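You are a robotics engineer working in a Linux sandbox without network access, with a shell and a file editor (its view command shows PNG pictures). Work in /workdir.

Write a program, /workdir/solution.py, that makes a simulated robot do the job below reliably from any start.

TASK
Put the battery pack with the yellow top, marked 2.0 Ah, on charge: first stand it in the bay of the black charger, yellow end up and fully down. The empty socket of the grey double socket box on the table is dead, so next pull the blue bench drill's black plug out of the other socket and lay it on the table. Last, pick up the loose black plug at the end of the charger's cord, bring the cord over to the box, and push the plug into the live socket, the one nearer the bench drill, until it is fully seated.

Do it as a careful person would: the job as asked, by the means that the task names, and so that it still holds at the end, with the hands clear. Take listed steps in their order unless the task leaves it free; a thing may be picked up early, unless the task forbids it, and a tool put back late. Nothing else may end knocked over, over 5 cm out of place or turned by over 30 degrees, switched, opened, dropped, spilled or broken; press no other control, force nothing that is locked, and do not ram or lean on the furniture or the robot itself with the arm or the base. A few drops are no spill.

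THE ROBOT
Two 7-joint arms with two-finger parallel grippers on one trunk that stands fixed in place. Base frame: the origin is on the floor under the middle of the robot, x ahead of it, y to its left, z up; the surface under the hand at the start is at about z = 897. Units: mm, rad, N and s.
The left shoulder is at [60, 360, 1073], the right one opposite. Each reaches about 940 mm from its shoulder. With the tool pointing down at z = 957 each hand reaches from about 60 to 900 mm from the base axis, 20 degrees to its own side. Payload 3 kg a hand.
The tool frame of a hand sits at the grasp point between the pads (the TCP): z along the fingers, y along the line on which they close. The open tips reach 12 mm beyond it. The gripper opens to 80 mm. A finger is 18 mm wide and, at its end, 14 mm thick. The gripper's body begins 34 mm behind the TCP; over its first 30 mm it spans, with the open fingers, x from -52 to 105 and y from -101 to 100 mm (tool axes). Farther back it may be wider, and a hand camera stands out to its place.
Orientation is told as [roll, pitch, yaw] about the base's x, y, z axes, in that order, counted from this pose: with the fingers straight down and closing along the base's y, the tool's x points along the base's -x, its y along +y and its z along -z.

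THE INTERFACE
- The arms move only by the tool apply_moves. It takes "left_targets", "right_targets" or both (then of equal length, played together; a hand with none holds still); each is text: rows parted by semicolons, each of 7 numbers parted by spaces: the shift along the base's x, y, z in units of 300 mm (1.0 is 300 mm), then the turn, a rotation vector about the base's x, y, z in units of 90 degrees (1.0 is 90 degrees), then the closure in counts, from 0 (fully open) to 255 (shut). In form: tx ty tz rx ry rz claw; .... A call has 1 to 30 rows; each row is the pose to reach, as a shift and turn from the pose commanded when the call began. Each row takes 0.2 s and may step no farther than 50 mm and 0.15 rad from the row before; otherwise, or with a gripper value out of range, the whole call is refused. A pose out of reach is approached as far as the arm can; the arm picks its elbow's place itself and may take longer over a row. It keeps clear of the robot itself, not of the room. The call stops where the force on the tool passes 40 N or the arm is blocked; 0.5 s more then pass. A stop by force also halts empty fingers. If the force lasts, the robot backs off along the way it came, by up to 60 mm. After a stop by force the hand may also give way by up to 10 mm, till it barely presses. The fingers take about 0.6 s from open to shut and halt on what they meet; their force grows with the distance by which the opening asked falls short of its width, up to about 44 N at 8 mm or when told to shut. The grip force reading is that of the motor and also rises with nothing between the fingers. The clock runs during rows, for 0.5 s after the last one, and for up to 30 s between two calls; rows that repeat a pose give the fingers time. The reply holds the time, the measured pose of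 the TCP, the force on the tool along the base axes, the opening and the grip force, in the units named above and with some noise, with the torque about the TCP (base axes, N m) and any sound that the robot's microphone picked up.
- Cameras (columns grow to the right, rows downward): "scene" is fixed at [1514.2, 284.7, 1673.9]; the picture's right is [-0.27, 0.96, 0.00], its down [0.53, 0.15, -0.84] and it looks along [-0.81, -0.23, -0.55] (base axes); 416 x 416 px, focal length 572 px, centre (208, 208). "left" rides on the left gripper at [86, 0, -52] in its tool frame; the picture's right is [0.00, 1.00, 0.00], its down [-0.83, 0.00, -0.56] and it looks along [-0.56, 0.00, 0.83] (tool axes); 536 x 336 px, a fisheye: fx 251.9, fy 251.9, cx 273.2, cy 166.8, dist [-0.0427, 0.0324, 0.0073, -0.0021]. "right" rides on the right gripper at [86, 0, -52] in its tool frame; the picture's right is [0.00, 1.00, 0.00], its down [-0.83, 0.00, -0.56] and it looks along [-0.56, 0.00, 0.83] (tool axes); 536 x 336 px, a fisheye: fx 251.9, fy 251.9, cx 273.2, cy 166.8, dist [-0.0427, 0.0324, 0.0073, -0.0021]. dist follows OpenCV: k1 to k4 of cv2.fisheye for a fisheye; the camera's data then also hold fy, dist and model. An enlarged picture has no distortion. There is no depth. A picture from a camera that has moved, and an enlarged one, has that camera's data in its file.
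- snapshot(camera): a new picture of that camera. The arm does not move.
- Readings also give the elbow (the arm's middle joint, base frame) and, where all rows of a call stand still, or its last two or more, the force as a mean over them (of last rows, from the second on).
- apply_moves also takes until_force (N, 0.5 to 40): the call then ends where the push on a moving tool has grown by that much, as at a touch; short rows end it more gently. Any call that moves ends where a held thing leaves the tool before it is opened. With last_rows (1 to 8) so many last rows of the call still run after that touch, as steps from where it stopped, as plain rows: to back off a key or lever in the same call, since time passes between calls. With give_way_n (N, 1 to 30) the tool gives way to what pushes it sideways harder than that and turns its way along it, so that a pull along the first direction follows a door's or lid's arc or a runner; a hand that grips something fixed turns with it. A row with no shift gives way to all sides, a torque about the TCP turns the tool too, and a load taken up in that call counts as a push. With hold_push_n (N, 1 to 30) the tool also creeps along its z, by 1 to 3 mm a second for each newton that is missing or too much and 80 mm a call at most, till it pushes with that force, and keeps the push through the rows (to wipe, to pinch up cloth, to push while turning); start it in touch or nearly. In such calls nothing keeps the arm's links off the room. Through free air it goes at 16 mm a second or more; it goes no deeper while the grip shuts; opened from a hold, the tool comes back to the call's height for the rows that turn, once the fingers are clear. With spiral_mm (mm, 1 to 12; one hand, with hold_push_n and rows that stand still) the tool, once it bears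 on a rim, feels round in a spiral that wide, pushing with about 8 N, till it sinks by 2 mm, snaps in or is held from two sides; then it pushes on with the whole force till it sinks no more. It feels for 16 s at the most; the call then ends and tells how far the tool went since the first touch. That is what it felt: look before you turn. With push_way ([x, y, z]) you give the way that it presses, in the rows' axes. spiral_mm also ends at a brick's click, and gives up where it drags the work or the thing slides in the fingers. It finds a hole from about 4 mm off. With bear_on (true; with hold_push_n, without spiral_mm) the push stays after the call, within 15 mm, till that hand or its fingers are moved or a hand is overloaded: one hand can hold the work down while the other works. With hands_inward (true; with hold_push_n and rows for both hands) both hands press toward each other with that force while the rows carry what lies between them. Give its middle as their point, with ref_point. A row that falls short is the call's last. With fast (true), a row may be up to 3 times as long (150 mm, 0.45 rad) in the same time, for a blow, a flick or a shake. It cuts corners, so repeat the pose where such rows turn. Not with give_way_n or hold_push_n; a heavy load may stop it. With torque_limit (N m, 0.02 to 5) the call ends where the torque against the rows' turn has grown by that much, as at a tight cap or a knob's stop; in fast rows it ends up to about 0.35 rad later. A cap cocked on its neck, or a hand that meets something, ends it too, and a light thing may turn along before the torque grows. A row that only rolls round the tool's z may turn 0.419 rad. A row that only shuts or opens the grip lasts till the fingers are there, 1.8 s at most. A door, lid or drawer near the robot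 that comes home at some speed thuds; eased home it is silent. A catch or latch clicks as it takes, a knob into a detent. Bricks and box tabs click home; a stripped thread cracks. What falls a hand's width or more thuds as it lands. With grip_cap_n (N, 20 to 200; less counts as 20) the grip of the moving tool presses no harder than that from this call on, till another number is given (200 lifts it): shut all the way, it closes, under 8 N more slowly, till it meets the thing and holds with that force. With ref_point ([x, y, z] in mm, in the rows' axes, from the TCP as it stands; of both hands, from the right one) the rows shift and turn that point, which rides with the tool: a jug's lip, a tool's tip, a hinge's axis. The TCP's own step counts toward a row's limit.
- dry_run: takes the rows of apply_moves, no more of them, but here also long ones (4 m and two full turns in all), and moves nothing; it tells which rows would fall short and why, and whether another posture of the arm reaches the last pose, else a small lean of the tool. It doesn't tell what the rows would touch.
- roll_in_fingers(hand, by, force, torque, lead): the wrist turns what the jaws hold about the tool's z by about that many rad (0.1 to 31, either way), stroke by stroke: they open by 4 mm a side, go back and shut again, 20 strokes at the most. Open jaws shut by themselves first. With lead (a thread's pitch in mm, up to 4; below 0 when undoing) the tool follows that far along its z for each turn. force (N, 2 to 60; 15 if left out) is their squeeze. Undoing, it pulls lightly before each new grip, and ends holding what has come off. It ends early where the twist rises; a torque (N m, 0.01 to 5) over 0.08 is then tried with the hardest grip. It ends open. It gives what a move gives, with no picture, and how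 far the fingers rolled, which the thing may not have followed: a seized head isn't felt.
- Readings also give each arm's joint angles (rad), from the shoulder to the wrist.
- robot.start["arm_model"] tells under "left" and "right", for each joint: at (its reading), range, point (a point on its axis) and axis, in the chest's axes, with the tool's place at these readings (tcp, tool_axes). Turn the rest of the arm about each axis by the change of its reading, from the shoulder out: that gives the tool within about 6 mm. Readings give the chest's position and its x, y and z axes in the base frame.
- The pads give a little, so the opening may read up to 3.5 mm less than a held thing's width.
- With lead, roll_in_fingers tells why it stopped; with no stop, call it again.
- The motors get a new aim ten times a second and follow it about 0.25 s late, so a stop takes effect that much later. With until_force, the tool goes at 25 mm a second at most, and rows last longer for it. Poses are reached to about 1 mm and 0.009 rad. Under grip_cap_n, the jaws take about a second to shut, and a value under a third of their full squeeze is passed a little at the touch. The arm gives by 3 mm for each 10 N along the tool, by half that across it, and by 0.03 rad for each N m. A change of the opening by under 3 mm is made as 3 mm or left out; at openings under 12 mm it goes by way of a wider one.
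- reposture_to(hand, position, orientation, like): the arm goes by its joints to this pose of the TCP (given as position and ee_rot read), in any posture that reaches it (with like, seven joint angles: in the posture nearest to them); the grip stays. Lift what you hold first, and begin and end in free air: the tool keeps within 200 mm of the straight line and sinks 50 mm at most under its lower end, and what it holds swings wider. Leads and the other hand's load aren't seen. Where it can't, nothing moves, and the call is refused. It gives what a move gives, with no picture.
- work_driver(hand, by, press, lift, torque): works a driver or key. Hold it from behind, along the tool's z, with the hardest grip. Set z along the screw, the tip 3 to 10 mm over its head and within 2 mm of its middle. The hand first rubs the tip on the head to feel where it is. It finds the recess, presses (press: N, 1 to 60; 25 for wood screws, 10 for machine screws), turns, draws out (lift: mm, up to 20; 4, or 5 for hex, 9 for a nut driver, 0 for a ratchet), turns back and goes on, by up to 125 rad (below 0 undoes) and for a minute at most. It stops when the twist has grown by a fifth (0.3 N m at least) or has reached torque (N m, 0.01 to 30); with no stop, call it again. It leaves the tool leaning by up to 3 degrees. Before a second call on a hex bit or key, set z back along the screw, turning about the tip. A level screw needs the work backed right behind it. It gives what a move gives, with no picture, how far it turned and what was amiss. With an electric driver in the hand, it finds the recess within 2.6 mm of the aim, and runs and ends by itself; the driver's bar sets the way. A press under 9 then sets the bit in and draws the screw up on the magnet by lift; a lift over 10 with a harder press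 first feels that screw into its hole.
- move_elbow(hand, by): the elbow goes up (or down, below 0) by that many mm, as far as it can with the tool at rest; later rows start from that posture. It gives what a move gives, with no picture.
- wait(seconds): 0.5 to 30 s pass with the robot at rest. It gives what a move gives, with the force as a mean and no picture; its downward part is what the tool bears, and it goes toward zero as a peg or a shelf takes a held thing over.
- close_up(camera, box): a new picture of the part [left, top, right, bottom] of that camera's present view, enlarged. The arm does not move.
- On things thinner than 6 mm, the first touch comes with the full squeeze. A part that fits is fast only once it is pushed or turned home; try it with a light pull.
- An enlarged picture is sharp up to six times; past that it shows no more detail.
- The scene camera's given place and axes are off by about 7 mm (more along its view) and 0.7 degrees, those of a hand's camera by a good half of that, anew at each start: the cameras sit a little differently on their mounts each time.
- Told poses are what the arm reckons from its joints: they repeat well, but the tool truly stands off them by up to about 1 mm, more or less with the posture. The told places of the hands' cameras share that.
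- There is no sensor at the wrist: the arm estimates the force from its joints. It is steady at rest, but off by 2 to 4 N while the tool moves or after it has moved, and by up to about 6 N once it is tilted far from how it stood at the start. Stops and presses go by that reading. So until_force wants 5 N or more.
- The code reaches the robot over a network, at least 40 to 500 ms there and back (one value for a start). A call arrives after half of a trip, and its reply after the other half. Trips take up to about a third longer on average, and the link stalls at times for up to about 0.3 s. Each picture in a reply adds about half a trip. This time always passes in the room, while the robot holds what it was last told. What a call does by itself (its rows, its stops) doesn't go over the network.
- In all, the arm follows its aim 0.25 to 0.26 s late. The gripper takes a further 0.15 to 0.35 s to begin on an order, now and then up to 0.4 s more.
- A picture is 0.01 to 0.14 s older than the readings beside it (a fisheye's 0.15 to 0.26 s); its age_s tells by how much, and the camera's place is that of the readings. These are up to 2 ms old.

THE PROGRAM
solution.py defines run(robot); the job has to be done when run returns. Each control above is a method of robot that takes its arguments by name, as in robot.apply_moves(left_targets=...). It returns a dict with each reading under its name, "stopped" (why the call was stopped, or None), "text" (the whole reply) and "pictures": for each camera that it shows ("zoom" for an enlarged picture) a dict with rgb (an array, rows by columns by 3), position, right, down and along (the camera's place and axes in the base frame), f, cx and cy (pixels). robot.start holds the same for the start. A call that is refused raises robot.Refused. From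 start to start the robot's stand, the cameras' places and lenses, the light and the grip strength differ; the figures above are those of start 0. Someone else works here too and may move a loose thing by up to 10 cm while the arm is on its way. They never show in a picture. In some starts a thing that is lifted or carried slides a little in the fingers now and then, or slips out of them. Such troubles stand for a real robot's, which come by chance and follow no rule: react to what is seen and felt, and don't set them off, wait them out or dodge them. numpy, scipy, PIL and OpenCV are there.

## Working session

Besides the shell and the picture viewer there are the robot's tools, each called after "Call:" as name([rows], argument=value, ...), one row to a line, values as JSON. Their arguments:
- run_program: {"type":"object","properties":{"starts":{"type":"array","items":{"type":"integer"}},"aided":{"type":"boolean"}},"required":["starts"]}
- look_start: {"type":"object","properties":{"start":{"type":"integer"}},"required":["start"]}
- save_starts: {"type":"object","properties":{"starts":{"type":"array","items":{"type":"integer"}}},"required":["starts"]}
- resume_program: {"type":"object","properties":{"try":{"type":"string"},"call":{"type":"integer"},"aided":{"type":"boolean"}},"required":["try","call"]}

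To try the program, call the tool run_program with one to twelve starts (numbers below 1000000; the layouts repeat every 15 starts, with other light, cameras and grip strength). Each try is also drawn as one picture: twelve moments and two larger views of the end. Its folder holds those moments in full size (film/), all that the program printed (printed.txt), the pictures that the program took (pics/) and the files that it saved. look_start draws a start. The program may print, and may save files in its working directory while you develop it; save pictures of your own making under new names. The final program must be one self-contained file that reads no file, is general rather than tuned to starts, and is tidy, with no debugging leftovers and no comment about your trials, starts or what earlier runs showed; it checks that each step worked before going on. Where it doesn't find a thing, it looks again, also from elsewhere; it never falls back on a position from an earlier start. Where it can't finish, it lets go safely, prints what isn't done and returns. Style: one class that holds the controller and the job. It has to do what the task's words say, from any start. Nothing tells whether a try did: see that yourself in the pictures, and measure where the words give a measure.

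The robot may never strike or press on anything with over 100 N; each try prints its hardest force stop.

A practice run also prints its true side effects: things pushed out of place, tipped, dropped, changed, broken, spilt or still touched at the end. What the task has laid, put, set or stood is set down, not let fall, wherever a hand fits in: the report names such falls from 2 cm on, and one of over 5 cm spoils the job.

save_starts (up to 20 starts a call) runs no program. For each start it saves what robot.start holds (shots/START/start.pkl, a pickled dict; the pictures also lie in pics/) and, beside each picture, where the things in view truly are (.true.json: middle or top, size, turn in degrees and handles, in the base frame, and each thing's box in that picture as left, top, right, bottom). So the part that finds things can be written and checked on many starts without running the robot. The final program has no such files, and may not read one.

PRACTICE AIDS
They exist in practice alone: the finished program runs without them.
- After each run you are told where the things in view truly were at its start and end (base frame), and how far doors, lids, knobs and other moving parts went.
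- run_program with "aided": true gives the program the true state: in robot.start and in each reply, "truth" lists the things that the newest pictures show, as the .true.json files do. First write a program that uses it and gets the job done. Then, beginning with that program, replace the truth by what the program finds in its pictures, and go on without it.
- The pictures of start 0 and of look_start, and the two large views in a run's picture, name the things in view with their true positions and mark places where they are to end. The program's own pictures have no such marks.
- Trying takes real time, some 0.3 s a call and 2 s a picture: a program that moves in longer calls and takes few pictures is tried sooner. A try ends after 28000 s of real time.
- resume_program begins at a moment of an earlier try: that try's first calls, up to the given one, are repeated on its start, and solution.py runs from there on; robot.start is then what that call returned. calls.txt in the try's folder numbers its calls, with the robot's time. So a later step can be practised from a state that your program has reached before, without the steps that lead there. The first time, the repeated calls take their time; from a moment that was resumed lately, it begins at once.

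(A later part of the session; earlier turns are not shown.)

View /workdir/view/scenes0.png

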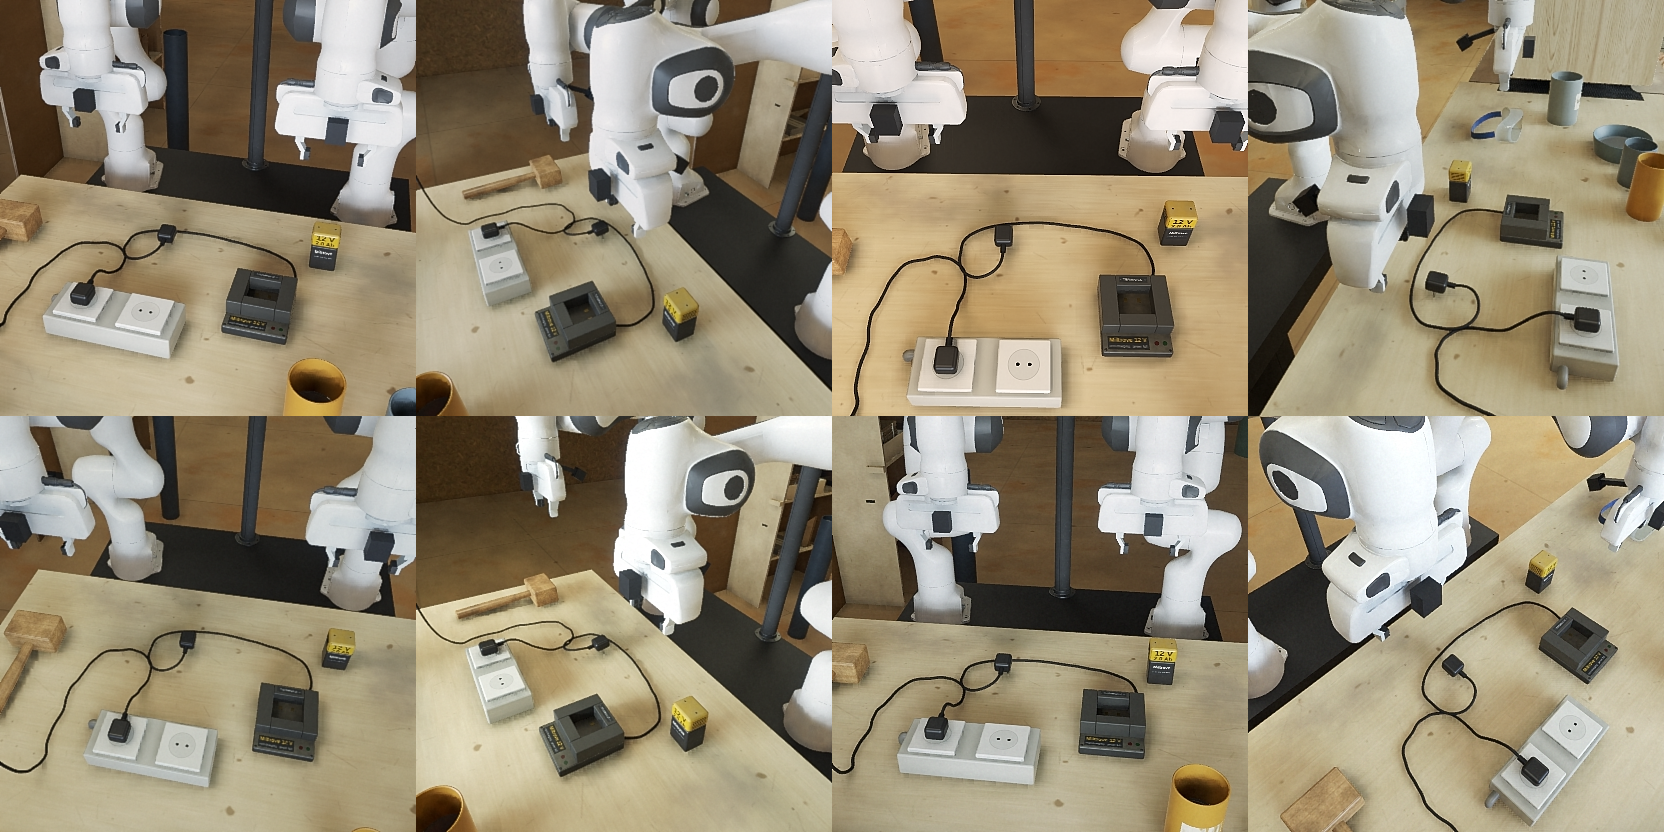

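View /workdir/view/scenes1.png

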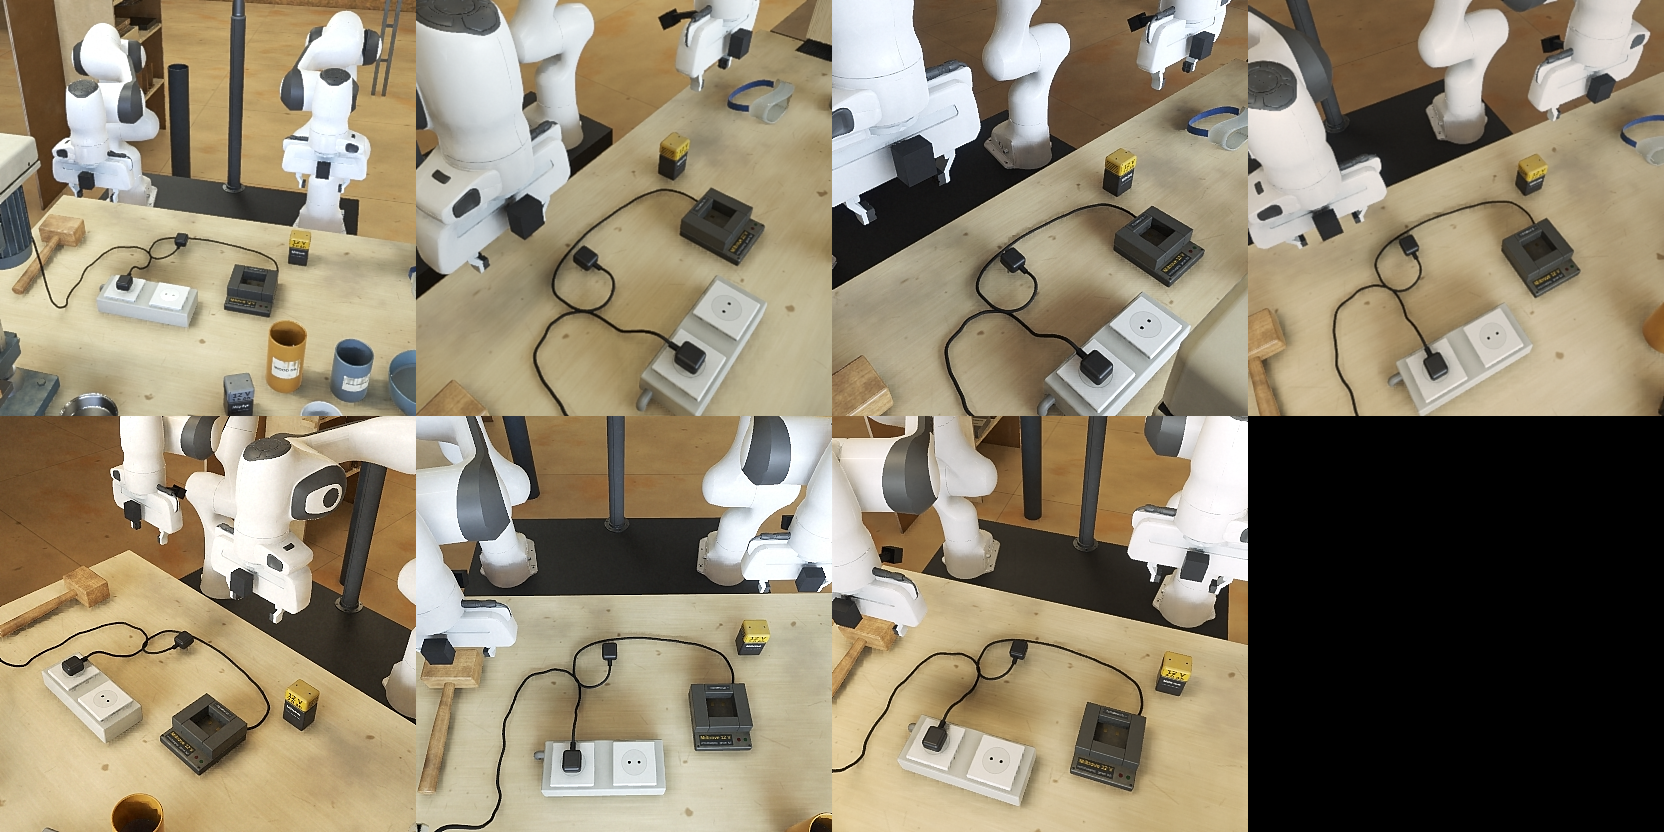

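```bash
cd /workdir; cat > tab.py <<'E'
import json,pickle,numpy as np
allT={}
for i in range(15):
    T={}
    for c in ['scene','left','right']:
        for t in json.load(open(f'shots/{i}/pics/000_{c}.true.json'))['things']:
            T[t['name']]=t
    allT[i]=T
names=sorted({n for T in allT.values() for n in T})
for n in names:
    print(n)
    for i in range(15):
        t=allT[i].get(n)
        if t: print('  ',i,{k:v for k,v in t.items() if k not in('name','box')})
for i in range(15):
    d=pickle.load(open(f'shots/{i}/start.pkl','rb'))
    print(i,d['left_position'],d['left_ee_rot'],d['right_position'],d['right_ee_rot'],d['chest position'],d['chest axes'][0],d['pictures']['scene']['position'],d['pictures']['scene']['f'],d['pictures']['left']['f'],d['pictures']['right']['f'])
E
python3 tab.py
```

```text
battery charger
   0 {'centre': [697.0, 170.0, 922.0], 'size': [120.0, 135.0, 50.0], 'yaw': 90.0, 'tilt': 0, 'foot_top_z': [897.0, 947.0]}
   1 {'centre': [647.0, 170.0, 922.0], 'size': [120.0, 135.0, 50.0], 'yaw': 90.0, 'tilt': 0, 'foot_top_z': [897.0, 947.0]}
   2 {'centre': [647.0, 220.0, 922.0], 'size': [120.0, 135.0, 50.0], 'yaw': 90.0, 'tilt': 0, 'foot_top_z': [897.0, 947.0]}
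   3 {'centre': [697.0, 170.0, 922.0], 'size': [120.0, 135.0, 50.0], 'yaw': 90.0, 'tilt': 0, 'foot_top_z': [897.0, 947.0]}
   4 {'centre': [647.0, 170.0, 922.0], 'size': [120.0, 135.0, 50.0], 'yaw': 90.0, 'tilt': 0, 'foot_top_z': [897.0, 947.0]}
   5 {'centre': [647.0, 220.0, 922.0], 'size': [120.0, 135.0, 50.0], 'yaw': 90.0, 'tilt': 0, 'foot_top_z': [897.0, 947.0]}
   6 {'centre': [697.0, 170.0, 922.0], 'size': [120.0, 135.0, 50.0], 'yaw': 90.0, 'tilt': 0, 'foot_top_z': [897.0, 947.0]}
   7 {'centre': [647.0, 170.0, 922.0], 'size': [120.0, 135.0, 50.0], 'yaw': 90.0, 'tilt': 0, 'foot_top_z': [897.0, 947.0]}
   8 {'centre': [647.0, 220.0, 922.0], 'size': [120.0, 135.0, 50.0], 'yaw': 90.0, 'tilt': 0, 'foot_top_z': [897.0, 947.0]}
   9 {'centre': [697.0, 170.0, 922.0], 'size': [120.0, 135.0, 50.0], 'yaw': 90.0, 'tilt': 0, 'foot_top_z': [897.0, 947.0]}
   10 {'centre': [647.0, 170.0, 922.0], 'size': [120.0, 135.0, 50.0], 'yaw': 90.0, 'tilt': 0, 'foot_top_z': [897.0, 947.0]}
   11 {'centre': [647.0, 220.0, 922.0], 'size': [120.0, 135.0, 50.0], 'yaw': 90.0, 'tilt': 0, 'foot_top_z': [897.0, 947.0]}
   12 {'centre': [647.0, 170.0, 922.0], 'size': [120.0, 135.0, 50.0], 'yaw': 90.0, 'tilt': 0, 'foot_top_z': [897.0, 947.0]}
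   13 {'centre': [647.0, 220.0, 922.0], 'size': [120.0, 135.0, 50.0], 'yaw': 90.0, 'tilt': 0, 'foot_top_z': [897.0, 947.0]}
   14 {'centre': [647.0, 220.0, 922.0], 'size': [120.0, 135.0, 50.0], 'yaw': 90.0, 'tilt': 0, 'foot_top_z': [897.0, 947.0]}
battery pack
   0 {'centre': [510.0, 270.0, 943.0], 'size': [56.0, 48.0, 92.0], 'yaw': 90.0, 'tilt': 0, 'foot_top_z': [897.0, 989.0]}
   1 {'centre': [460.0, 270.0, 943.0], 'size': [56.0, 48.0, 92.0], 'yaw': 90.0, 'tilt': 0, 'foot_top_z': [897.0, 989.0]}
   2 {'centre': [460.0, 320.0, 943.0], 'size': [56.0, 48.0, 92.0], 'yaw': 90.0, 'tilt': 0, 'foot_top_z': [897.0, 989.0]}
   3 {'centre': [510.0, 270.0, 943.0], 'size': [56.0, 48.0, 92.0], 'yaw': 90.0, 'tilt': 0, 'foot_top_z': [897.0, 989.0]}
   4 {'centre': [460.0, 270.0, 943.0], 'size': [56.0, 48.0, 92.0], 'yaw': 90.0, 'tilt': 0, 'foot_top_z': [897.0, 989.0]}
   5 {'centre': [460.0, 320.0, 943.0], 'size': [56.0, 48.0, 92.0], 'yaw': 90.0, 'tilt': 0, 'foot_top_z': [897.0, 989.0]}
   6 {'centre': [510.0, 270.0, 943.0], 'size': [56.0, 48.0, 92.0], 'yaw': 90.0, 'tilt': 0, 'foot_top_z': [897.0, 989.0]}
   7 {'centre': [460.0, 270.0, 943.0], 'size': [56.0, 48.0, 92.0], 'yaw': 90.0, 'tilt': 0, 'foot_top_z': [897.0, 989.0]}
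   8 {'centre': [460.0, 320.0, 943.0], 'size': [56.0, 48.0, 92.0], 'yaw': 90.0, 'tilt': 0, 'foot_top_z': [897.0, 989.0]}
   9 {'centre': [510.0, 270.0, 943.0], 'size': [56.0, 48.0, 92.0], 'yaw': 90.0, 'tilt': 0, 'foot_top_z': [897.0, 989.0]}
   10 {'centre': [460.0, 270.0, 943.0], 'size': [56.0, 48.0, 92.0], 'yaw': 90.0, 'tilt': 0, 'foot_top_z': [897.0, 989.0]}
   11 {'centre': [460.0, 320.0, 943.0], 'size': [56.0, 48.0, 92.0], 'yaw': 90.0, 'tilt': 0, 'foot_top_z': [897.0, 989.0]}
   12 {'centre': [460.0, 270.0, 943.0], 'size': [56.0, 48.0, 92.0], 'yaw': 90.0, 'tilt': 0, 'foot_top_z': [897.0, 989.0]}
   13 {'centre': [460.0, 320.0, 943.0], 'size': [56.0, 48.0, 92.0], 'yaw': 90.0, 'tilt': 0, 'foot_top_z': [897.0, 989.0]}
   14 {'centre': [460.0, 320.0, 943.0], 'size': [56.0, 48.0, 92.0], 'yaw': 90.0, 'tilt': 0, 'foot_top_z': [897.0, 989.0]}
brush pot
   0 {'centre': [940.0, 430.0, 952.0], 'size': [80.0, 80.0, 110.0], 'yaw': 114.0, 'tilt': 0, 'foot_top_z': [897.0, 1007.0]}
   3 {'centre': [940.0, 430.0, 952.0], 'size': [80.0, 80.0, 110.0], 'yaw': 114.0, 'tilt': 0, 'foot_top_z': [897.0, 1007.0]}
   7 {'centre': [890.0, 430.0, 952.0], 'size': [80.0, 80.0, 110.0], 'yaw': 114.0, 'tilt': 0, 'foot_top_z': [897.0, 1007.0]}
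charger bay
   0 {'top': [680.0, 170.0, 918.0], 'size': [62.0, 54.0], 'yaw': 90.0}
   1 {'top': [630.0, 170.0, 918.0], 'size': [62.0, 54.0], 'yaw': 90.0}
   2 {'top': [630.0, 220.0, 918.0], 'size': [62.0, 54.0], 'yaw': 90.0}
   3 {'top': [680.0, 170.0, 918.0], 'size': [62.0, 54.0], 'yaw': 90.0}
   4 {'top': [630.0, 170.0, 918.0], 'size': [62.0, 54.0], 'yaw': 90.0}
   5 {'top': [630.0, 220.0, 918.0], 'size': [62.0, 54.0], 'yaw': 90.0}
   6 {'top': [680.0, 170.0, 918.0], 'size': [62.0, 54.0], 'yaw': 90.0}
   7 {'top': [630.0, 170.0, 918.0], 'size': [62.0, 54.0], 'yaw': 90.0}
   8 {'top': [630.0, 220.0, 918.0], 'size': [62.0, 54.0], 'yaw': 90.0}
   9 {'top': [680.0, 170.0, 918.0], 'size': [62.0, 54.0], 'yaw': 90.0}
   10 {'top': [630.0, 170.0, 918.0], 'size': [62.0, 54.0], 'yaw': 90.0}
   11 {'top': [630.0, 220.0, 918.0], 'size': [62.0, 54.0], 'yaw': 90.0}
   12 {'top': [630.0, 170.0, 918.0], 'size': [62.0, 54.0], 'yaw': 90.0}
   13 {'top': [630.0, 220.0, 918.0], 'size': [62.0, 54.0], 'yaw': 90.0}
   14 {'top': [630.0, 220.0, 918.0], 'size': [62.0, 54.0], 'yaw': 90.0}
charger cord
   0 {'centre': [536.0, 12.0, 905.0], 'corners': [[531.0, 204.0, 900.0], [517.0, -142.0, 904.0], [607.0, -140.0, 908.0], [626.0, 210.0, 907.0]], 'top_z': 929.0}
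   1 {'centre': [486.0, 12.0, 905.0], 'corners': [[481.0, 204.0, 900.0], [467.0, -142.0, 904.0], [557.0, -140.0, 908.0], [576.0, 210.0, 907.0]], 'top_z': 929.0}
   2 {'centre': [486.0, 62.0, 905.0], 'corners': [[481.0, 254.0, 900.0], [467.0, -92.0, 904.0], [557.0, -90.0, 908.0], [576.0, 260.0, 907.0]], 'top_z': 929.0}
   3 {'centre': [536.0, 12.0, 905.0], 'corners': [[531.0, 204.0, 900.0], [517.0, -142.0, 904.0], [607.0, -140.0, 908.0], [626.0, 210.0, 907.0]], 'top_z': 929.0}
   4 {'centre': [486.0, 12.0, 905.0], 'corners': [[481.0, 204.0, 900.0], [467.0, -142.0, 904.0], [557.0, -140.0, 908.0], [576.0, 210.0, 907.0]], 'top_z': 929.0}
   5 {'centre': [486.0, 62.0, 905.0], 'corners': [[481.0, 254.0, 900.0], [467.0, -92.0, 904.0], [557.0, -90.0, 908.0], [576.0, 260.0, 907.0]], 'top_z': 929.0}
   6 {'centre': [536.0, 12.0, 905.0], 'corners': [[531.0, 204.0, 900.0], [517.0, -142.0, 904.0], [607.0, -140.0, 908.0], [626.0, 210.0, 907.0]], 'top_z': 929.0}
   7 {'centre': [486.0, 12.0, 905.0], 'corners': [[481.0, 204.0, 900.0], [467.0, -142.0, 904.0], [557.0, -140.0, 908.0], [576.0, 210.0, 907.0]], 'top_z': 929.0}
   8 {'centre': [486.0, 62.0, 905.0], 'corners': [[481.0, 254.0, 900.0], [467.0, -92.0, 904.0], [557.0, -90.0, 908.0], [576.0, 260.0, 907.0]], 'top_z': 929.0}
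   9 {'centre': [536.0, 12.0, 905.0], 'corners': [[531.0, 204.0, 900.0], [517.0, -142.0, 904.0], [607.0, -140.0, 908.0], [626.0, 210.0, 907.0]], 'top_z': 929.0}
   10 {'centre': [486.0, 12.0, 905.0], 'corners': [[481.0, 204.0, 900.0], [467.0, -142.0, 904.0], [557.0, -140.0, 908.0], [576.0, 210.0, 907.0]], 'top_z': 929.0}
   11 {'centre': [486.0, 62.0, 905.0], 'corners': [[481.0, 254.0, 900.0], [467.0, -92.0, 904.0], [557.0, -90.0, 908.0], [576.0, 260.0, 907.0]], 'top_z': 929.0}
   12 {'centre': [486.0, 12.0, 905.0], 'corners': [[481.0, 204.0, 900.0], [467.0, -142.0, 904.0], [557.0, -140.0, 908.0], [576.0, 210.0, 907.0]], 'top_z': 929.0}
   13 {'centre': [486.0, 62.0, 905.0], 'corners': [[481.0, 254.0, 900.0], [467.0, -92.0, 904.0], [557.0, -90.0, 908.0], [576.0, 260.0, 907.0]], 'top_z': 929.0}
   14 {'centre': [486.0, 62.0, 905.0], 'corners': [[481.0, 254.0, 900.0], [467.0, -92.0, 904.0], [557.0, -90.0, 908.0], [576.0, 260.0, 907.0]], 'top_z': 929.0}
charger plug
   0 {'centre': [533.0, -69.0, 919.0], 'size': [36.0, 40.0, 45.0], 'yaw': 91.0, 'tilt': 8, 'foot_top_z': [894.0, 944.0]}
   1 {'centre': [483.0, -69.0, 919.0], 'size': [36.0, 40.0, 45.0], 'yaw': 91.0, 'tilt': 8, 'foot_top_z': [894.0, 944.0]}
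   2 {'centre': [483.0, -19.0, 919.0], 'size': [36.0, 40.0, 45.0], 'yaw': 91.0, 'tilt': 8, 'foot_top_z': [894.0, 944.0]}
   3 {'centre': [533.0, -69.0, 919.0], 'size': [36.0, 40.0, 45.0], 'yaw': 91.0, 'tilt': 8, 'foot_top_z': [894.0, 944.0]}
   4 {'centre': [483.0, -69.0, 919.0], 'size': [36.0, 40.0, 45.0], 'yaw': 91.0, 'tilt': 8, 'foot_top_z': [894.0, 944.0]}
   5 {'centre': [483.0, -19.0, 919.0], 'size': [36.0, 40.0, 45.0], 'yaw': 91.0, 'tilt': 8, 'foot_top_z': [894.0, 944.0]}
   6 {'centre': [533.0, -69.0, 919.0], 'size': [36.0, 40.0, 45.0], 'yaw': 91.0, 'tilt': 8, 'foot_top_z': [894.0, 944.0]}
   7 {'centre': [483.0, -69.0, 919.0], 'size': [36.0, 40.0, 45.0], 'yaw': 91.0, 'tilt': 8, 'foot_top_z': [894.0, 944.0]}
   8 {'centre': [483.0, -19.0, 919.0], 'size': [36.0, 40.0, 45.0], 'yaw': 91.0, 'tilt': 8, 'foot_top_z': [894.0, 944.0]}
   9 {'centre': [533.0, -69.0, 919.0], 'size': [36.0, 40.0, 45.0], 'yaw': 91.0, 'tilt': 8, 'foot_top_z': [894.0, 944.0]}
   10 {'centre': [483.0, -69.0, 919.0], 'size': [36.0, 40.0, 45.0], 'yaw': 91.0, 'tilt': 8, 'foot_top_z': [894.0, 944.0]}
   11 {'centre': [483.0, -19.0, 919.0], 'size': [36.0, 40.0, 45.0], 'yaw': 91.0, 'tilt': 8, 'foot_top_z': [894.0, 944.0]}
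   12 {'centre': [483.0, -69.0, 919.0], 'size': [36.0, 40.0, 45.0], 'yaw': 91.0, 'tilt': 8, 'foot_top_z': [894.0, 944.0]}
   13 {'centre': [483.0, -19.0, 919.0], 'size': [36.0, 40.0, 45.0], 'yaw': 91.0, 'tilt': 8, 'foot_top_z': [894.0, 944.0]}
   14 {'centre': [483.0, -19.0, 919.0], 'size': [36.0, 40.0, 45.0], 'yaw': 91.0, 'tilt': 8, 'foot_top_z': [894.0, 944.0]}
drill cord
   0 {'centre': [770.0, -244.0, 966.0], 'corners': [[590.0, -149.0, 900.0], [586.0, -261.0, 900.0], [983.0, -280.0, 1217.0], [983.0, -280.0, 1217.0]], 'top_z': 1217.0}
   1 {'centre': [720.0, -245.0, 966.0], 'corners': [[540.0, -149.0, 900.0], [536.0, -261.0, 900.0], [933.0, -280.0, 1217.0], [933.0, -280.0, 1217.0]], 'top_z': 1217.0}
   2 {'centre': [720.0, -194.0, 966.0], 'corners': [[540.0, -99.0, 900.0], [536.0, -211.0, 900.0], [933.0, -230.0, 1217.0], [933.0, -230.0, 1217.0]], 'top_z': 1217.0}
   3 {'centre': [770.0, -245.0, 966.0], 'corners': [[590.0, -149.0, 900.0], [586.0, -261.0, 900.0], [983.0, -280.0, 1217.0], [983.0, -280.0, 1217.0]], 'top_z': 1217.0}
   4 {'centre': [720.0, -244.0, 966.0], 'corners': [[540.0, -149.0, 900.0], [536.0, -261.0, 900.0], [933.0, -280.0, 1217.0], [933.0, -280.0, 1217.0]], 'top_z': 1217.0}
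   5 {'centre': [720.0, -194.0, 966.0], 'corners': [[540.0, -99.0, 900.0], [536.0, -211.0, 900.0], [933.0, -230.0, 1217.0], [933.0, -230.0, 1217.0]], 'top_z': 1217.0}
   6 {'centre': [770.0, -245.0, 966.0], 'corners': [[590.0, -149.0, 900.0], [586.0, -261.0, 900.0], [983.0, -280.0, 1217.0], [983.0, -280.0, 1217.0]], 'top_z': 1217.0}
   7 {'centre': [720.0, -244.0, 966.0], 'corners': [[540.0, -149.0, 900.0], [536.0, -261.0, 900.0], [933.0, -280.0, 1217.0], [933.0, -280.0, 1217.0]], 'top_z': 1217.0}
   8 {'centre': [720.0, -194.0, 966.0], 'corners': [[540.0, -99.0, 900.0], [536.0, -211.0, 900.0], [933.0, -230.0, 1217.0], [933.0, -230.0, 1217.0]], 'top_z': 1217.0}
   9 {'centre': [770.0, -245.0, 966.0], 'corners': [[590.0, -149.0, 900.0], [586.0, -261.0, 900.0], [983.0, -280.0, 1217.0], [983.0, -280.0, 1217.0]], 'top_z': 1217.0}
   10 {'centre': [720.0, -245.0, 966.0], 'corners': [[540.0, -149.0, 900.0], [536.0, -261.0, 900.0], [933.0, -280.0, 1217.0], [933.0, -280.0, 1217.0]], 'top_z': 1217.0}
   11 {'centre': [720.0, -195.0, 966.0], 'corners': [[540.0, -99.0, 900.0], [536.0, -211.0, 900.0], [933.0, -230.0, 1217.0], [933.0, -230.0, 1217.0]], 'top_z': 1217.0}
   12 {'centre': [720.0, -244.0, 966.0], 'corners': [[540.0, -149.0, 900.0], [536.0, -261.0, 900.0], [933.0, -280.0, 1217.0], [933.0, -280.0, 1217.0]], 'top_z': 1217.0}
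   13 {'centre': [720.0, -195.0, 966.0], 'corners': [[540.0, -99.0, 900.0], [536.0, -211.0, 900.0], [933.0, -230.0, 1217.0], [933.0, -230.0, 1217.0]], 'top_z': 1217.0}
   14 {'centre': [720.0, -194.0, 966.0], 'corners': [[540.0, -99.0, 900.0], [536.0, -211.0, 900.0], [933.0, -230.0, 1217.0], [933.0, -230.0, 1217.0]], 'top_z': 1217.0}
drill plug
   0 {'centre': [800.0, -140.0, 955.0], 'size': [36.0, 40.0, 45.0], 'yaw': -90.0, 'tilt': 0, 'foot_top_z': [932.0, 977.0]}
   1 {'centre': [750.0, -140.0, 955.0], 'size': [36.0, 40.0, 45.0], 'yaw': -90.0, 'tilt': 0, 'foot_top_z': [932.0, 977.0]}
   2 {'centre': [750.0, -90.0, 955.0], 'size': [36.0, 40.0, 45.0], 'yaw': -90.0, 'tilt': 0, 'foot_top_z': [932.0, 977.0]}
   3 {'centre': [800.0, -140.0, 955.0], 'size': [36.0, 40.0, 45.0], 'yaw': -90.0, 'tilt': 0, 'foot_top_z': [932.0, 977.0]}
   4 {'centre': [750.0, -140.0, 955.0], 'size': [36.0, 40.0, 45.0], 'yaw': -90.0, 'tilt': 0, 'foot_top_z': [932.0, 977.0]}
   5 {'centre': [750.0, -90.0, 955.0], 'size': [36.0, 40.0, 45.0], 'yaw': -90.0, 'tilt': 0, 'foot_top_z': [932.0, 977.0]}
   6 {'centre': [800.0, -140.0, 955.0], 'size': [36.0, 40.0, 45.0], 'yaw': -90.0, 'tilt': 0, 'foot_top_z': [932.0, 977.0]}
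   7 {'centre': [750.0, -140.0, 955.0], 'size': [36.0, 40.0, 45.0], 'yaw': -90.0, 'tilt': 0, 'foot_top_z': [932.0, 977.0]}
   8 {'centre': [750.0, -90.0, 955.0], 'size': [36.0, 40.0, 45.0], 'yaw': -90.0, 'tilt': 0, 'foot_top_z': [932.0, 977.0]}
   9 {'centre': [800.0, -140.0, 955.0], 'size': [36.0, 40.0, 45.0], 'yaw': -90.0, 'tilt': 0, 'foot_top_z': [932.0, 977.0]}
   10 {'centre': [750.0, -140.0, 955.0], 'size': [36.0, 40.0, 45.0], 'yaw': -90.0, 'tilt': 0, 'foot_top_z': [932.0, 977.0]}
   11 {'centre': [750.0, -90.0, 955.0], 'size': [36.0, 40.0, 45.0], 'yaw': -90.0, 'tilt': 0, 'foot_top_z': [932.0, 977.0]}
   12 {'centre': [750.0, -140.0, 955.0], 'size': [36.0, 40.0, 45.0], 'yaw': -90.0, 'tilt': 0, 'foot_top_z': [932.0, 977.0]}
   13 {'centre': [750.0, -90.0, 955.0], 'size': [36.0, 40.0, 45.0], 'yaw': -90.0, 'tilt': 0, 'foot_top_z': [932.0, 977.0]}
   14 {'centre': [750.0, -90.0, 955.0], 'size': [36.0, 40.0, 45.0], 'yaw': -90.0, 'tilt': 0, 'foot_top_z': [932.0, 977.0]}
safety goggles
   7 {'centre': [500.0, 650.0, 934.0], 'size': [164.0, 159.0, 76.0], 'yaw': 90.0, 'tilt': 1, 'foot_top_z': [896.0, 973.0]}
   8 {'centre': [500.0, 700.0, 934.0], 'size': [164.0, 159.0, 76.0], 'yaw': 90.0, 'tilt': 1, 'foot_top_z': [896.0, 973.0]}
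socket
   0 {'centre': [800.0, -140.0, 940.0], 'size': [84.0, 84.0, 22.0], 'yaw': 90.0, 'tilt': 0, 'foot_top_z': [929.0, 951.0]}
   1 {'centre': [750.0, -140.0, 940.0], 'size': [84.0, 84.0, 22.0], 'yaw': 90.0, 'tilt': 0, 'foot_top_z': [929.0, 951.0]}
   2 {'centre': [750.0, -90.0, 940.0], 'size': [84.0, 84.0, 22.0], 'yaw': 90.0, 'tilt': 0, 'foot_top_z': [929.0, 951.0]}
   3 {'centre': [800.0, -140.0, 940.0], 'size': [84.0, 84.0, 22.0], 'yaw': 90.0, 'tilt': 0, 'foot_top_z': [929.0, 951.0]}
   4 {'centre': [750.0, -140.0, 940.0], 'size': [84.0, 84.0, 22.0], 'yaw': 90.0, 'tilt': 0, 'foot_top_z': [929.0, 951.0]}
   5 {'centre': [750.0, -90.0, 940.0], 'size': [84.0, 84.0, 22.0], 'yaw': 90.0, 'tilt': 0, 'foot_top_z': [929.0, 951.0]}
   6 {'centre': [800.0, -140.0, 940.0], 'size': [84.0, 84.0, 22.0], 'yaw': 90.0, 'tilt': 0, 'foot_top_z': [929.0, 951.0]}
   7 {'centre': [750.0, -140.0, 940.0], 'size': [84.0, 84.0, 22.0], 'yaw': 90.0, 'tilt': 0, 'foot_top_z': [929.0, 951.0]}
   8 {'centre': [750.0, -90.0, 940.0], 'size': [84.0, 84.0, 22.0], 'yaw': 90.0, 'tilt': 0, 'foot_top_z': [929.0, 951.0]}
   9 {'centre': [800.0, -140.0, 940.0], 'size': [84.0, 84.0, 22.0], 'yaw': 90.0, 'tilt': 0, 'foot_top_z': [929.0, 951.0]}
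   10 {'centre': [750.0, -140.0, 940.0], 'size': [84.0, 84.0, 22.0], 'yaw': 90.0, 'tilt': 0, 'foot_top_z': [929.0, 951.0]}
   11 {'centre': [750.0, -90.0, 940.0], 'size': [84.0, 84.0, 22.0], 'yaw': 90.0, 'tilt': 0, 'foot_top_z': [929.0, 951.0]}
   12 {'centre': [750.0, -140.0, 940.0], 'size': [84.0, 84.0, 22.0], 'yaw': 90.0, 'tilt': 0, 'foot_top_z': [929.0, 951.0]}
   13 {'centre': [750.0, -90.0, 940.0], 'size': [84.0, 84.0, 22.0], 'yaw': 90.0, 'tilt': 0, 'foot_top_z': [929.0, 951.0]}
   14 {'centre': [750.0, -90.0, 940.0], 'size': [84.0, 84.0, 22.0], 'yaw': 90.0, 'tilt': 0, 'foot_top_z': [929.0, 951.0]}
wood oil beaker
   0 {'centre': [950.0, 290.0, 967.0], 'size': [80.0, 80.0, 140.0], 'yaw': 99.0, 'tilt': 0, 'foot_top_z': [897.0, 1037.0]}
   1 {'centre': [900.0, 290.0, 967.0], 'size': [80.0, 80.0, 140.0], 'yaw': 99.0, 'tilt': 0, 'foot_top_z': [897.0, 1037.0]}
   3 {'centre': [950.0, 290.0, 967.0], 'size': [80.0, 80.0, 140.0], 'yaw': 99.0, 'tilt': 0, 'foot_top_z': [897.0, 1037.0]}
   7 {'centre': [900.0, 290.0, 967.0], 'size': [80.0, 80.0, 140.0], 'yaw': 99.0, 'tilt': 0, 'foot_top_z': [897.0, 1037.0]}
   8 {'centre': [900.0, 340.0, 967.0], 'size': [80.0, 80.0, 140.0], 'yaw': 99.0, 'tilt': 0, 'foot_top_z': [897.0, 1037.0]}
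   9 {'centre': [950.0, 290.0, 967.0], 'size': [80.0, 80.0, 140.0], 'yaw': 99.0, 'tilt': 0, 'foot_top_z': [897.0, 1037.0]}
   10 {'centre': [900.0, 290.0, 967.0], 'size': [80.0, 80.0, 140.0], 'yaw': 99.0, 'tilt': 0, 'foot_top_z': [897.0, 1037.0]}
   12 {'centre': [900.0, 290.0, 967.0], 'size': [80.0, 80.0, 140.0], 'yaw': 99.0, 'tilt': 0, 'foot_top_z': [897.0, 1037.0]}
wooden mallet
   0 {'centre': [690.0, -430.0, 927.0], 'size': [307.0, 115.0, 61.0], 'yaw': -180.0, 'tilt': 0, 'foot_top_z': [897.0, 958.0], 'handles': [[759.0, -430.0, 915.0]]}
   1 {'centre': [640.0, -430.0, 927.0], 'size': [307.0, 115.0, 61.0], 'yaw': 180.0, 'tilt': 0, 'foot_top_z': [897.0, 958.0], 'handles': [[708.0, -430.0, 915.0]]}
   2 {'centre': [640.0, -380.0, 927.0], 'size': [307.0, 115.0, 61.0], 'yaw': -180.0, 'tilt': 0, 'foot_top_z': [897.0, 958.0], 'handles': [[709.0, -380.0, 915.0]]}
   3 {'centre': [690.0, -430.0, 927.0], 'size': [307.0, 115.0, 61.0], 'yaw': 180.0, 'tilt': 0, 'foot_top_z': [897.0, 958.0], 'handles': [[758.0, -430.0, 915.0]]}
   4 {'centre': [640.0, -430.0, 927.0], 'size': [307.0, 115.0, 61.0], 'yaw': -180.0, 'tilt': 0, 'foot_top_z': [897.0, 958.0], 'handles': [[709.0, -430.0, 915.0]]}
   5 {'centre': [640.0, -380.0, 927.0], 'size': [307.0, 115.0, 61.0], 'yaw': -180.0, 'tilt': 0, 'foot_top_z': [897.0, 958.0], 'handles': [[709.0, -380.0, 915.0]]}
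   6 {'centre': [690.0, -430.0, 927.0], 'size': [307.0, 115.0, 61.0], 'yaw': 180.0, 'tilt': 0, 'foot_top_z': [897.0, 958.0], 'handles': [[758.0, -430.0, 915.0]]}
   7 {'centre': [640.0, -430.0, 927.0], 'size': [307.0, 115.0, 61.0], 'yaw': -180.0, 'tilt': 0, 'foot_top_z': [897.0, 958.0], 'handles': [[709.0, -430.0, 915.0]]}
   8 {'centre': [640.0, -380.0, 927.0], 'size': [307.0, 115.0, 61.0], 'yaw': -180.0, 'tilt': 0, 'foot_top_z': [897.0, 958.0], 'handles': [[709.0, -380.0, 915.0]]}
   9 {'centre': [690.0, -430.0, 927.0], 'size': [307.0, 115.0, 61.0], 'yaw': 180.0, 'tilt': 0, 'foot_top_z': [897.0, 958.0], 'handles': [[758.0, -430.0, 915.0]]}
   10 {'centre': [640.0, -430.0, 927.0], 'size': [307.0, 115.0, 61.0], 'yaw': 180.0, 'tilt': 0, 'foot_top_z': [897.0, 958.0], 'handles': [[708.0, -430.0, 915.0]]}
   11 {'centre': [640.0, -380.0, 927.0], 'size': [307.0, 115.0, 61.0], 'yaw': 180.0, 'tilt': 0, 'foot_top_z': [897.0, 958.0], 'handles': [[708.0, -380.0, 915.0]]}
   12 {'centre': [640.0, -430.0, 927.0], 'size': [307.0, 115.0, 61.0], 'yaw': -180.0, 'tilt': 0, 'foot_top_z': [897.0, 958.0], 'handles': [[709.0, -430.0, 915.0]]}
   13 {'centre': [640.0, -380.0, 927.0], 'size': [307.0, 115.0, 61.0], 'yaw': 180.0, 'tilt': 0, 'foot_top_z': [897.0, 958.0], 'handles': [[708.0, -380.0, 915.0]]}
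   14 {'centre': [640.0, -380.0, 927.0], 'size': [307.0, 115.0, 61.0], 'yaw': -180.0, 'tilt': 0, 'foot_top_z': [897.0, 958.0], 'handles': [[709.0, -380.0, 915.0]]}
0 [622.2, 265.3, 1214.4] [0.0, 0.0, 0.002] [581.1, -183.5, 1199.2] [0.0, 0.0, 0.0] [0.0, 0.1, 1073.0] [1.0, 0.0004, 0.0] [1514.2  284.7 1673.9] 571.5 251.9 251.9
1 [557.5, 217.6, 1191.9] [0.0, 0.0, 0.0] [542.7, -168.0, 1186.1] [0.0, 0.0, -0.002] [-0.0, 0.1, 1073.1] [1.0, 0.0, 0.0] [ 767.8  647.9 1537.9] 364.4 251.9 251.9
2 [516.0, 296.3, 1212.7] [0.0, 0.0, 0.0] [499.8, -153.9, 1205.2] [0.0, 0.0, 0.0] [-0.0, 0.2, 1073.1] [1.0, 0.0004, 0.0] [1033.2   59.4 1690.5] 481.5 251.9 251.9
3 [608.6, 288.2, 1204.6] [0.0, 0.0, 0.0] [535.2, -271.1, 1165.2] [0.0, 0.002, 0.0] [-0.0, -0.2, 1073.0] [1.0, 0.0, 0.0] [ 701.7 -671.9 1517.3] 451.9 251.9 251.9
4 [524.6, 241.8, 1247.6] [0.0, 0.0, 0.002] [582.5, -286.2, 1251.7] [0.0, -0.002, 0.0] [0.0, 0.0, 1073.1] [1.0, 0.0004, 0.0] [1070.2   89.3 1676.9] 416.6 251.9 251.9
5 [514.4, 250.9, 1177.9] [0.0, 0.0, 0.0] [528.4, -212.7, 1242.0] [0.0, 0.0, 0.0] [0.0, -0.1, 1073.0] [1.0, 0.0004, 0.0] [ 806.9  683.7 1503. ] 368.2 251.9 251.9
6 [502.8, 220.1, 1199.3] [0.0, 0.0, 0.0] [501.8, -174.3, 1187.7] [0.0, -0.002, 0.0] [-0.2, -0.1, 1072.8] [1.0, 0.0, 0.0] [1556.7  143.4 1645.5] 571.5 251.9 251.9
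7 [616.4, 276.2, 1163.5] [0.0, 0.0, 0.002] [511.4, -191.6, 1249.0] [-0.002, 0.0, 0.002] [0.2, 0.1, 1073.2] [1.0, 0.0004, 0.0] [ 802.1 -413.1 1702.6] 426.3 251.9 251.9
8 [523.0, 362.3, 1189.0] [0.0, 0.0, 0.0] [669.0, -180.5, 1164.1] [0.0, 0.0, 0.0] [-0.1, 0.0, 1073.0] [1.0, 0.0004, 0.0] [1779.9  395.8 1894. ] 571.5 251.9 251.9
9 [599.1, 207.8, 1213.3] [0.0, 0.0, 0.001] [576.6, -249.7, 1179.5] [0.0, 0.0, 0.0] [-0.1, -0.0, 1073.1] [1.0, 0.0, 0.0] [ 914.9 -475.  1618.4] 470.2 251.9 251.9
10 [541.6, 278.4, 1208.2] [0.0, 0.0, 0.0] [560.0, -280.6, 1260.3] [0.0, 0.0, 0.0] [-0.1, -0.0, 1073.0] [1.0, 0.0, 0.0] [ 957.4 -453.6 1591.6] 480.2 251.9 251.9
11 [536.4, 314.8, 1225.9] [0.0, 0.0, 0.0] [527.6, -156.0, 1166.3] [0.0, 0.0, 0.0] [0.0, -0.1, 1072.9] [1.0, 0.0, 0.0] [ 941.8 -157.  1724.1] 420.7 251.9 251.9
12 [544.4, 197.8, 1211.7] [0.0, 0.0, 0.0] [478.3, -187.8, 1179.2] [0.0, 0.0, 0.002] [0.1, -0.0, 1073.2] [1.0, 0.0004, 0.0] [1145.1  704.7 1774.8] 541.8 251.9 251.9
13 [507.0, 314.6, 1194.4] [0.0, 0.0, 0.0] [639.3, -253.8, 1200.4] [0.0, -0.002, -0.002] [-0.0, 0.0, 1072.9] [1.0, 0.0, 0.0] [ 977.1    4.3 1750.9] 407.8 251.9 251.9
14 [468.4, 277.6, 1213.8] [0.0, 0.0, 0.0] [672.3, -193.0, 1174.8] [0.0, 0.0, 0.0] [-0.0, 0.0, 1073.1] [1.0, 0.0004, 0.0] [1022.1  205.8 1684.1] 414.5 251.9 251.9
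```

```bash
cd /workdir; python3 -c "
import pickle,numpy as np
from PIL import Image
ims=[pickle.load(open(f'shots/{i}/start.pkl','rb'))['pictures'] for i in range(15)]
W=Image.new('RGB',(536*3,336*4))
for j,i in enumerate([0,1,2,7,8,14]):
    W.paste(Image.fromarray(ims[i]['left']['rgb']),(536*(j%3),336*(j//3)*2))
    W.paste(Image.fromarray(ims[i]['right']['rgb']),(536*(j%3),336*(j//3)*2+336))
W.save(f'view/hands.png')
"
```

```text
(no output)
```

View /workdir/view/hands.png

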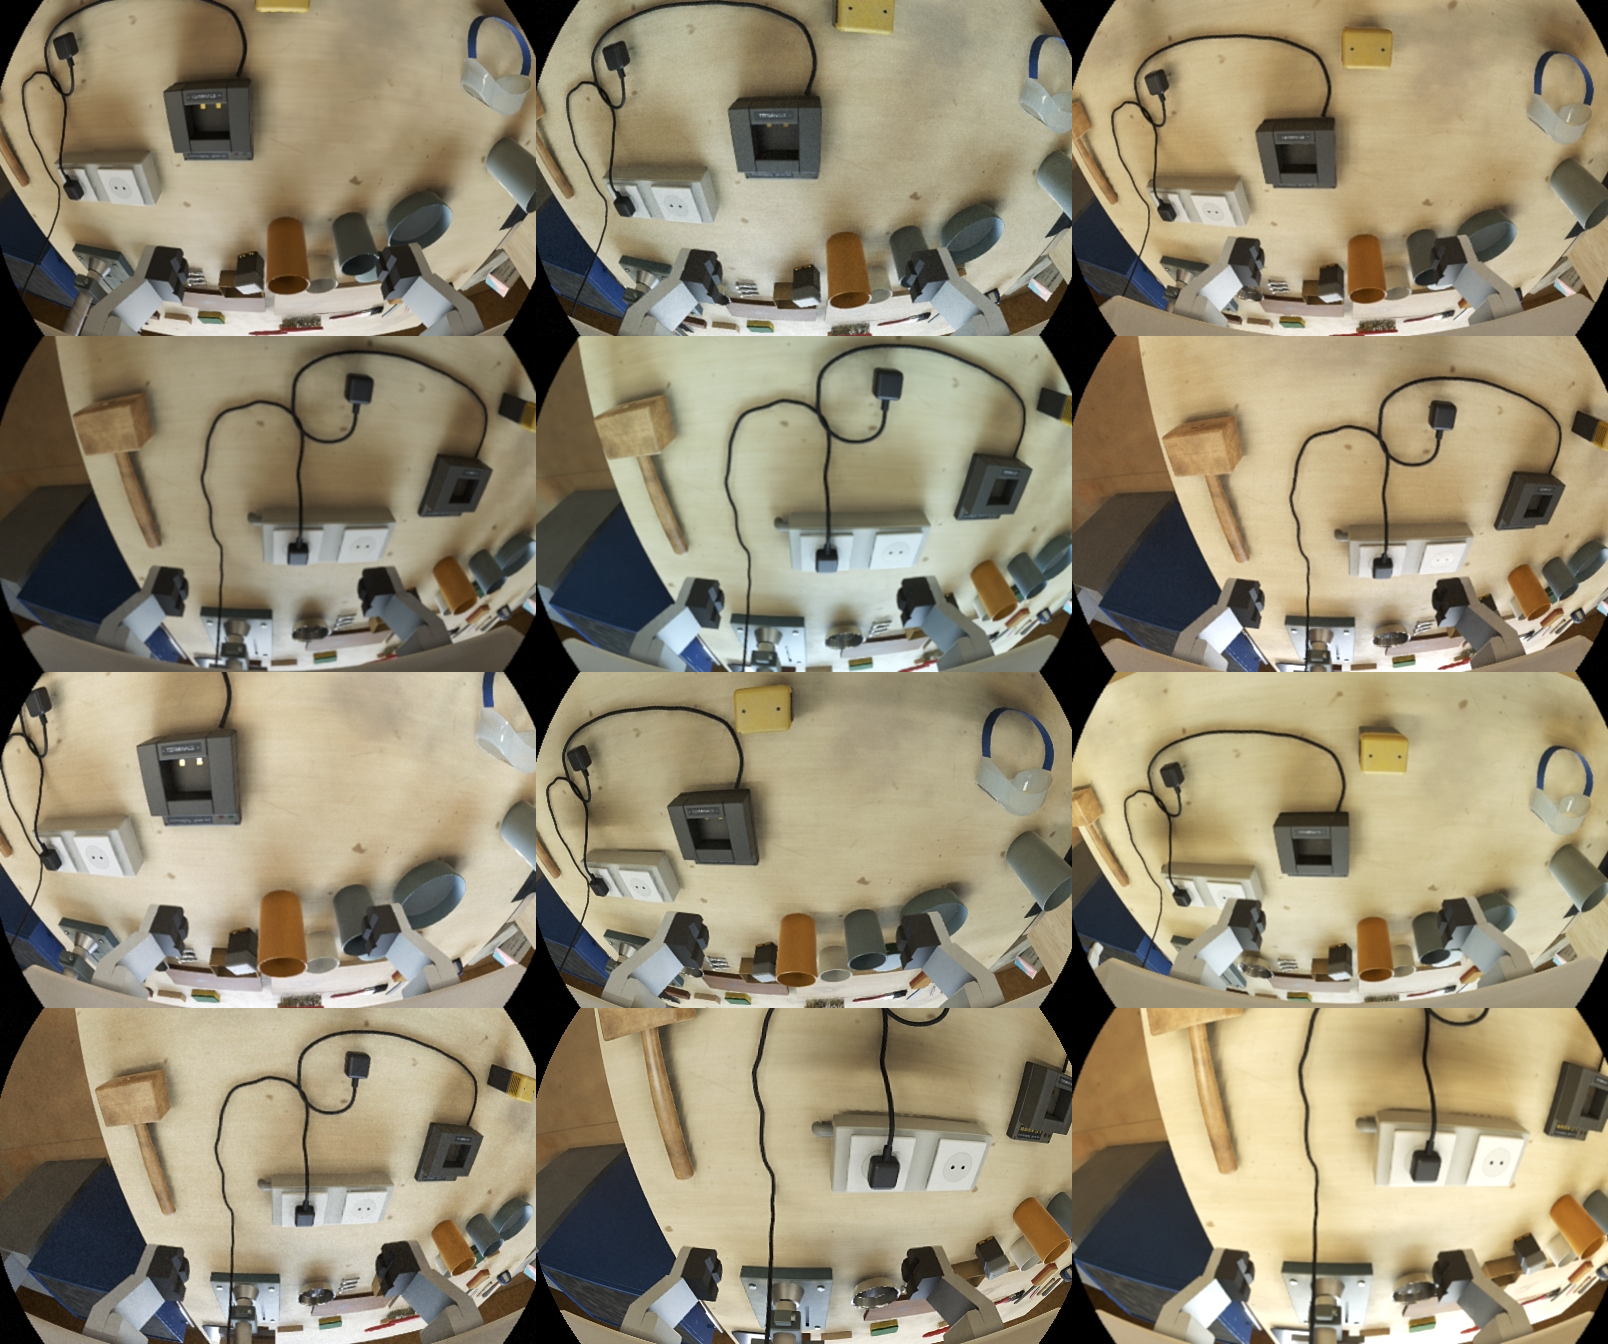

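```bash
cd /workdir; cat > solution.py <<'E'
import numpy as np, pickle, os, sys
from scipy.spatial.transform import Rotation as Rot
from PIL import Image
R0=np.diag([-1.,1,-1])
class D:
    def __init__(s,robot):
        s.r=robot; s.last=robot.start; s.claw={'left':0,'right':0}; s.n=0
    def pose(s,h):
        return np.array(s.last[h+'_position']), Rot.from_euler('xyz',s.last[h+'_ee_rot'])
    def move(s,h,p,rpy=(0,0,0),step=40,**k):
        p0,r0=s.pose(h); d=np.array(p)-p0; w=(Rot.from_euler('xyz',rpy)*r0.inv()).as_rotvec()
        n=int(max(1,np.ceil(np.linalg.norm(d)/step),np.ceil(np.linalg.norm(w)/.13)))
        rows=';'.join(' '.join('%.5f'%v for v in [*(d*i/n/300),*(w*i/n/(np.pi/2))])+' %d'%s.claw[h] for i in list(range(1,n+1))+[n])
        s.last=s.r.apply_moves(**{h+'_targets':rows},**k)
        print(s.last['text'], list(s.last['pictures'])); return s.last
    def zoom(s,cam,box,name):
        r=s.r.close_up(camera=cam,box=box); p=r['pictures']['zoom']
        print(name,{k:(v if k!='rgb' else v.shape) for k,v in p.items()}, r['text'])
        return p
def run(robot):
    print(os.getcwd(), os.listdir('.'), sys.version, [a for a in dir(robot) if a[0]!='_'])
    d=D(robot)
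    print(robot.start.get('truth'))
    d.move('right',[600,-69,1050])
    r=robot.snapshot(camera='right'); print(r['text'], r.keys())
    d.zoom('right',[220,20,330,130],'plug')
    d.move('right',[800,-140,1060])
    d.zoom('right',[200,50,400,250],'box')
    d.move('left',[700,170,1080])
    d.zoom('left',[180,10,380,210],'chg')
    d.move('left',[510,270,1080])
    d.zoom('left',[180,30,380,230],'bat')
    d.zoom('scene',[130,200,200,270],'plug')
    d.zoom('scene',[50,260,120,330],'dplug')
E
```

```text
(no output)
```

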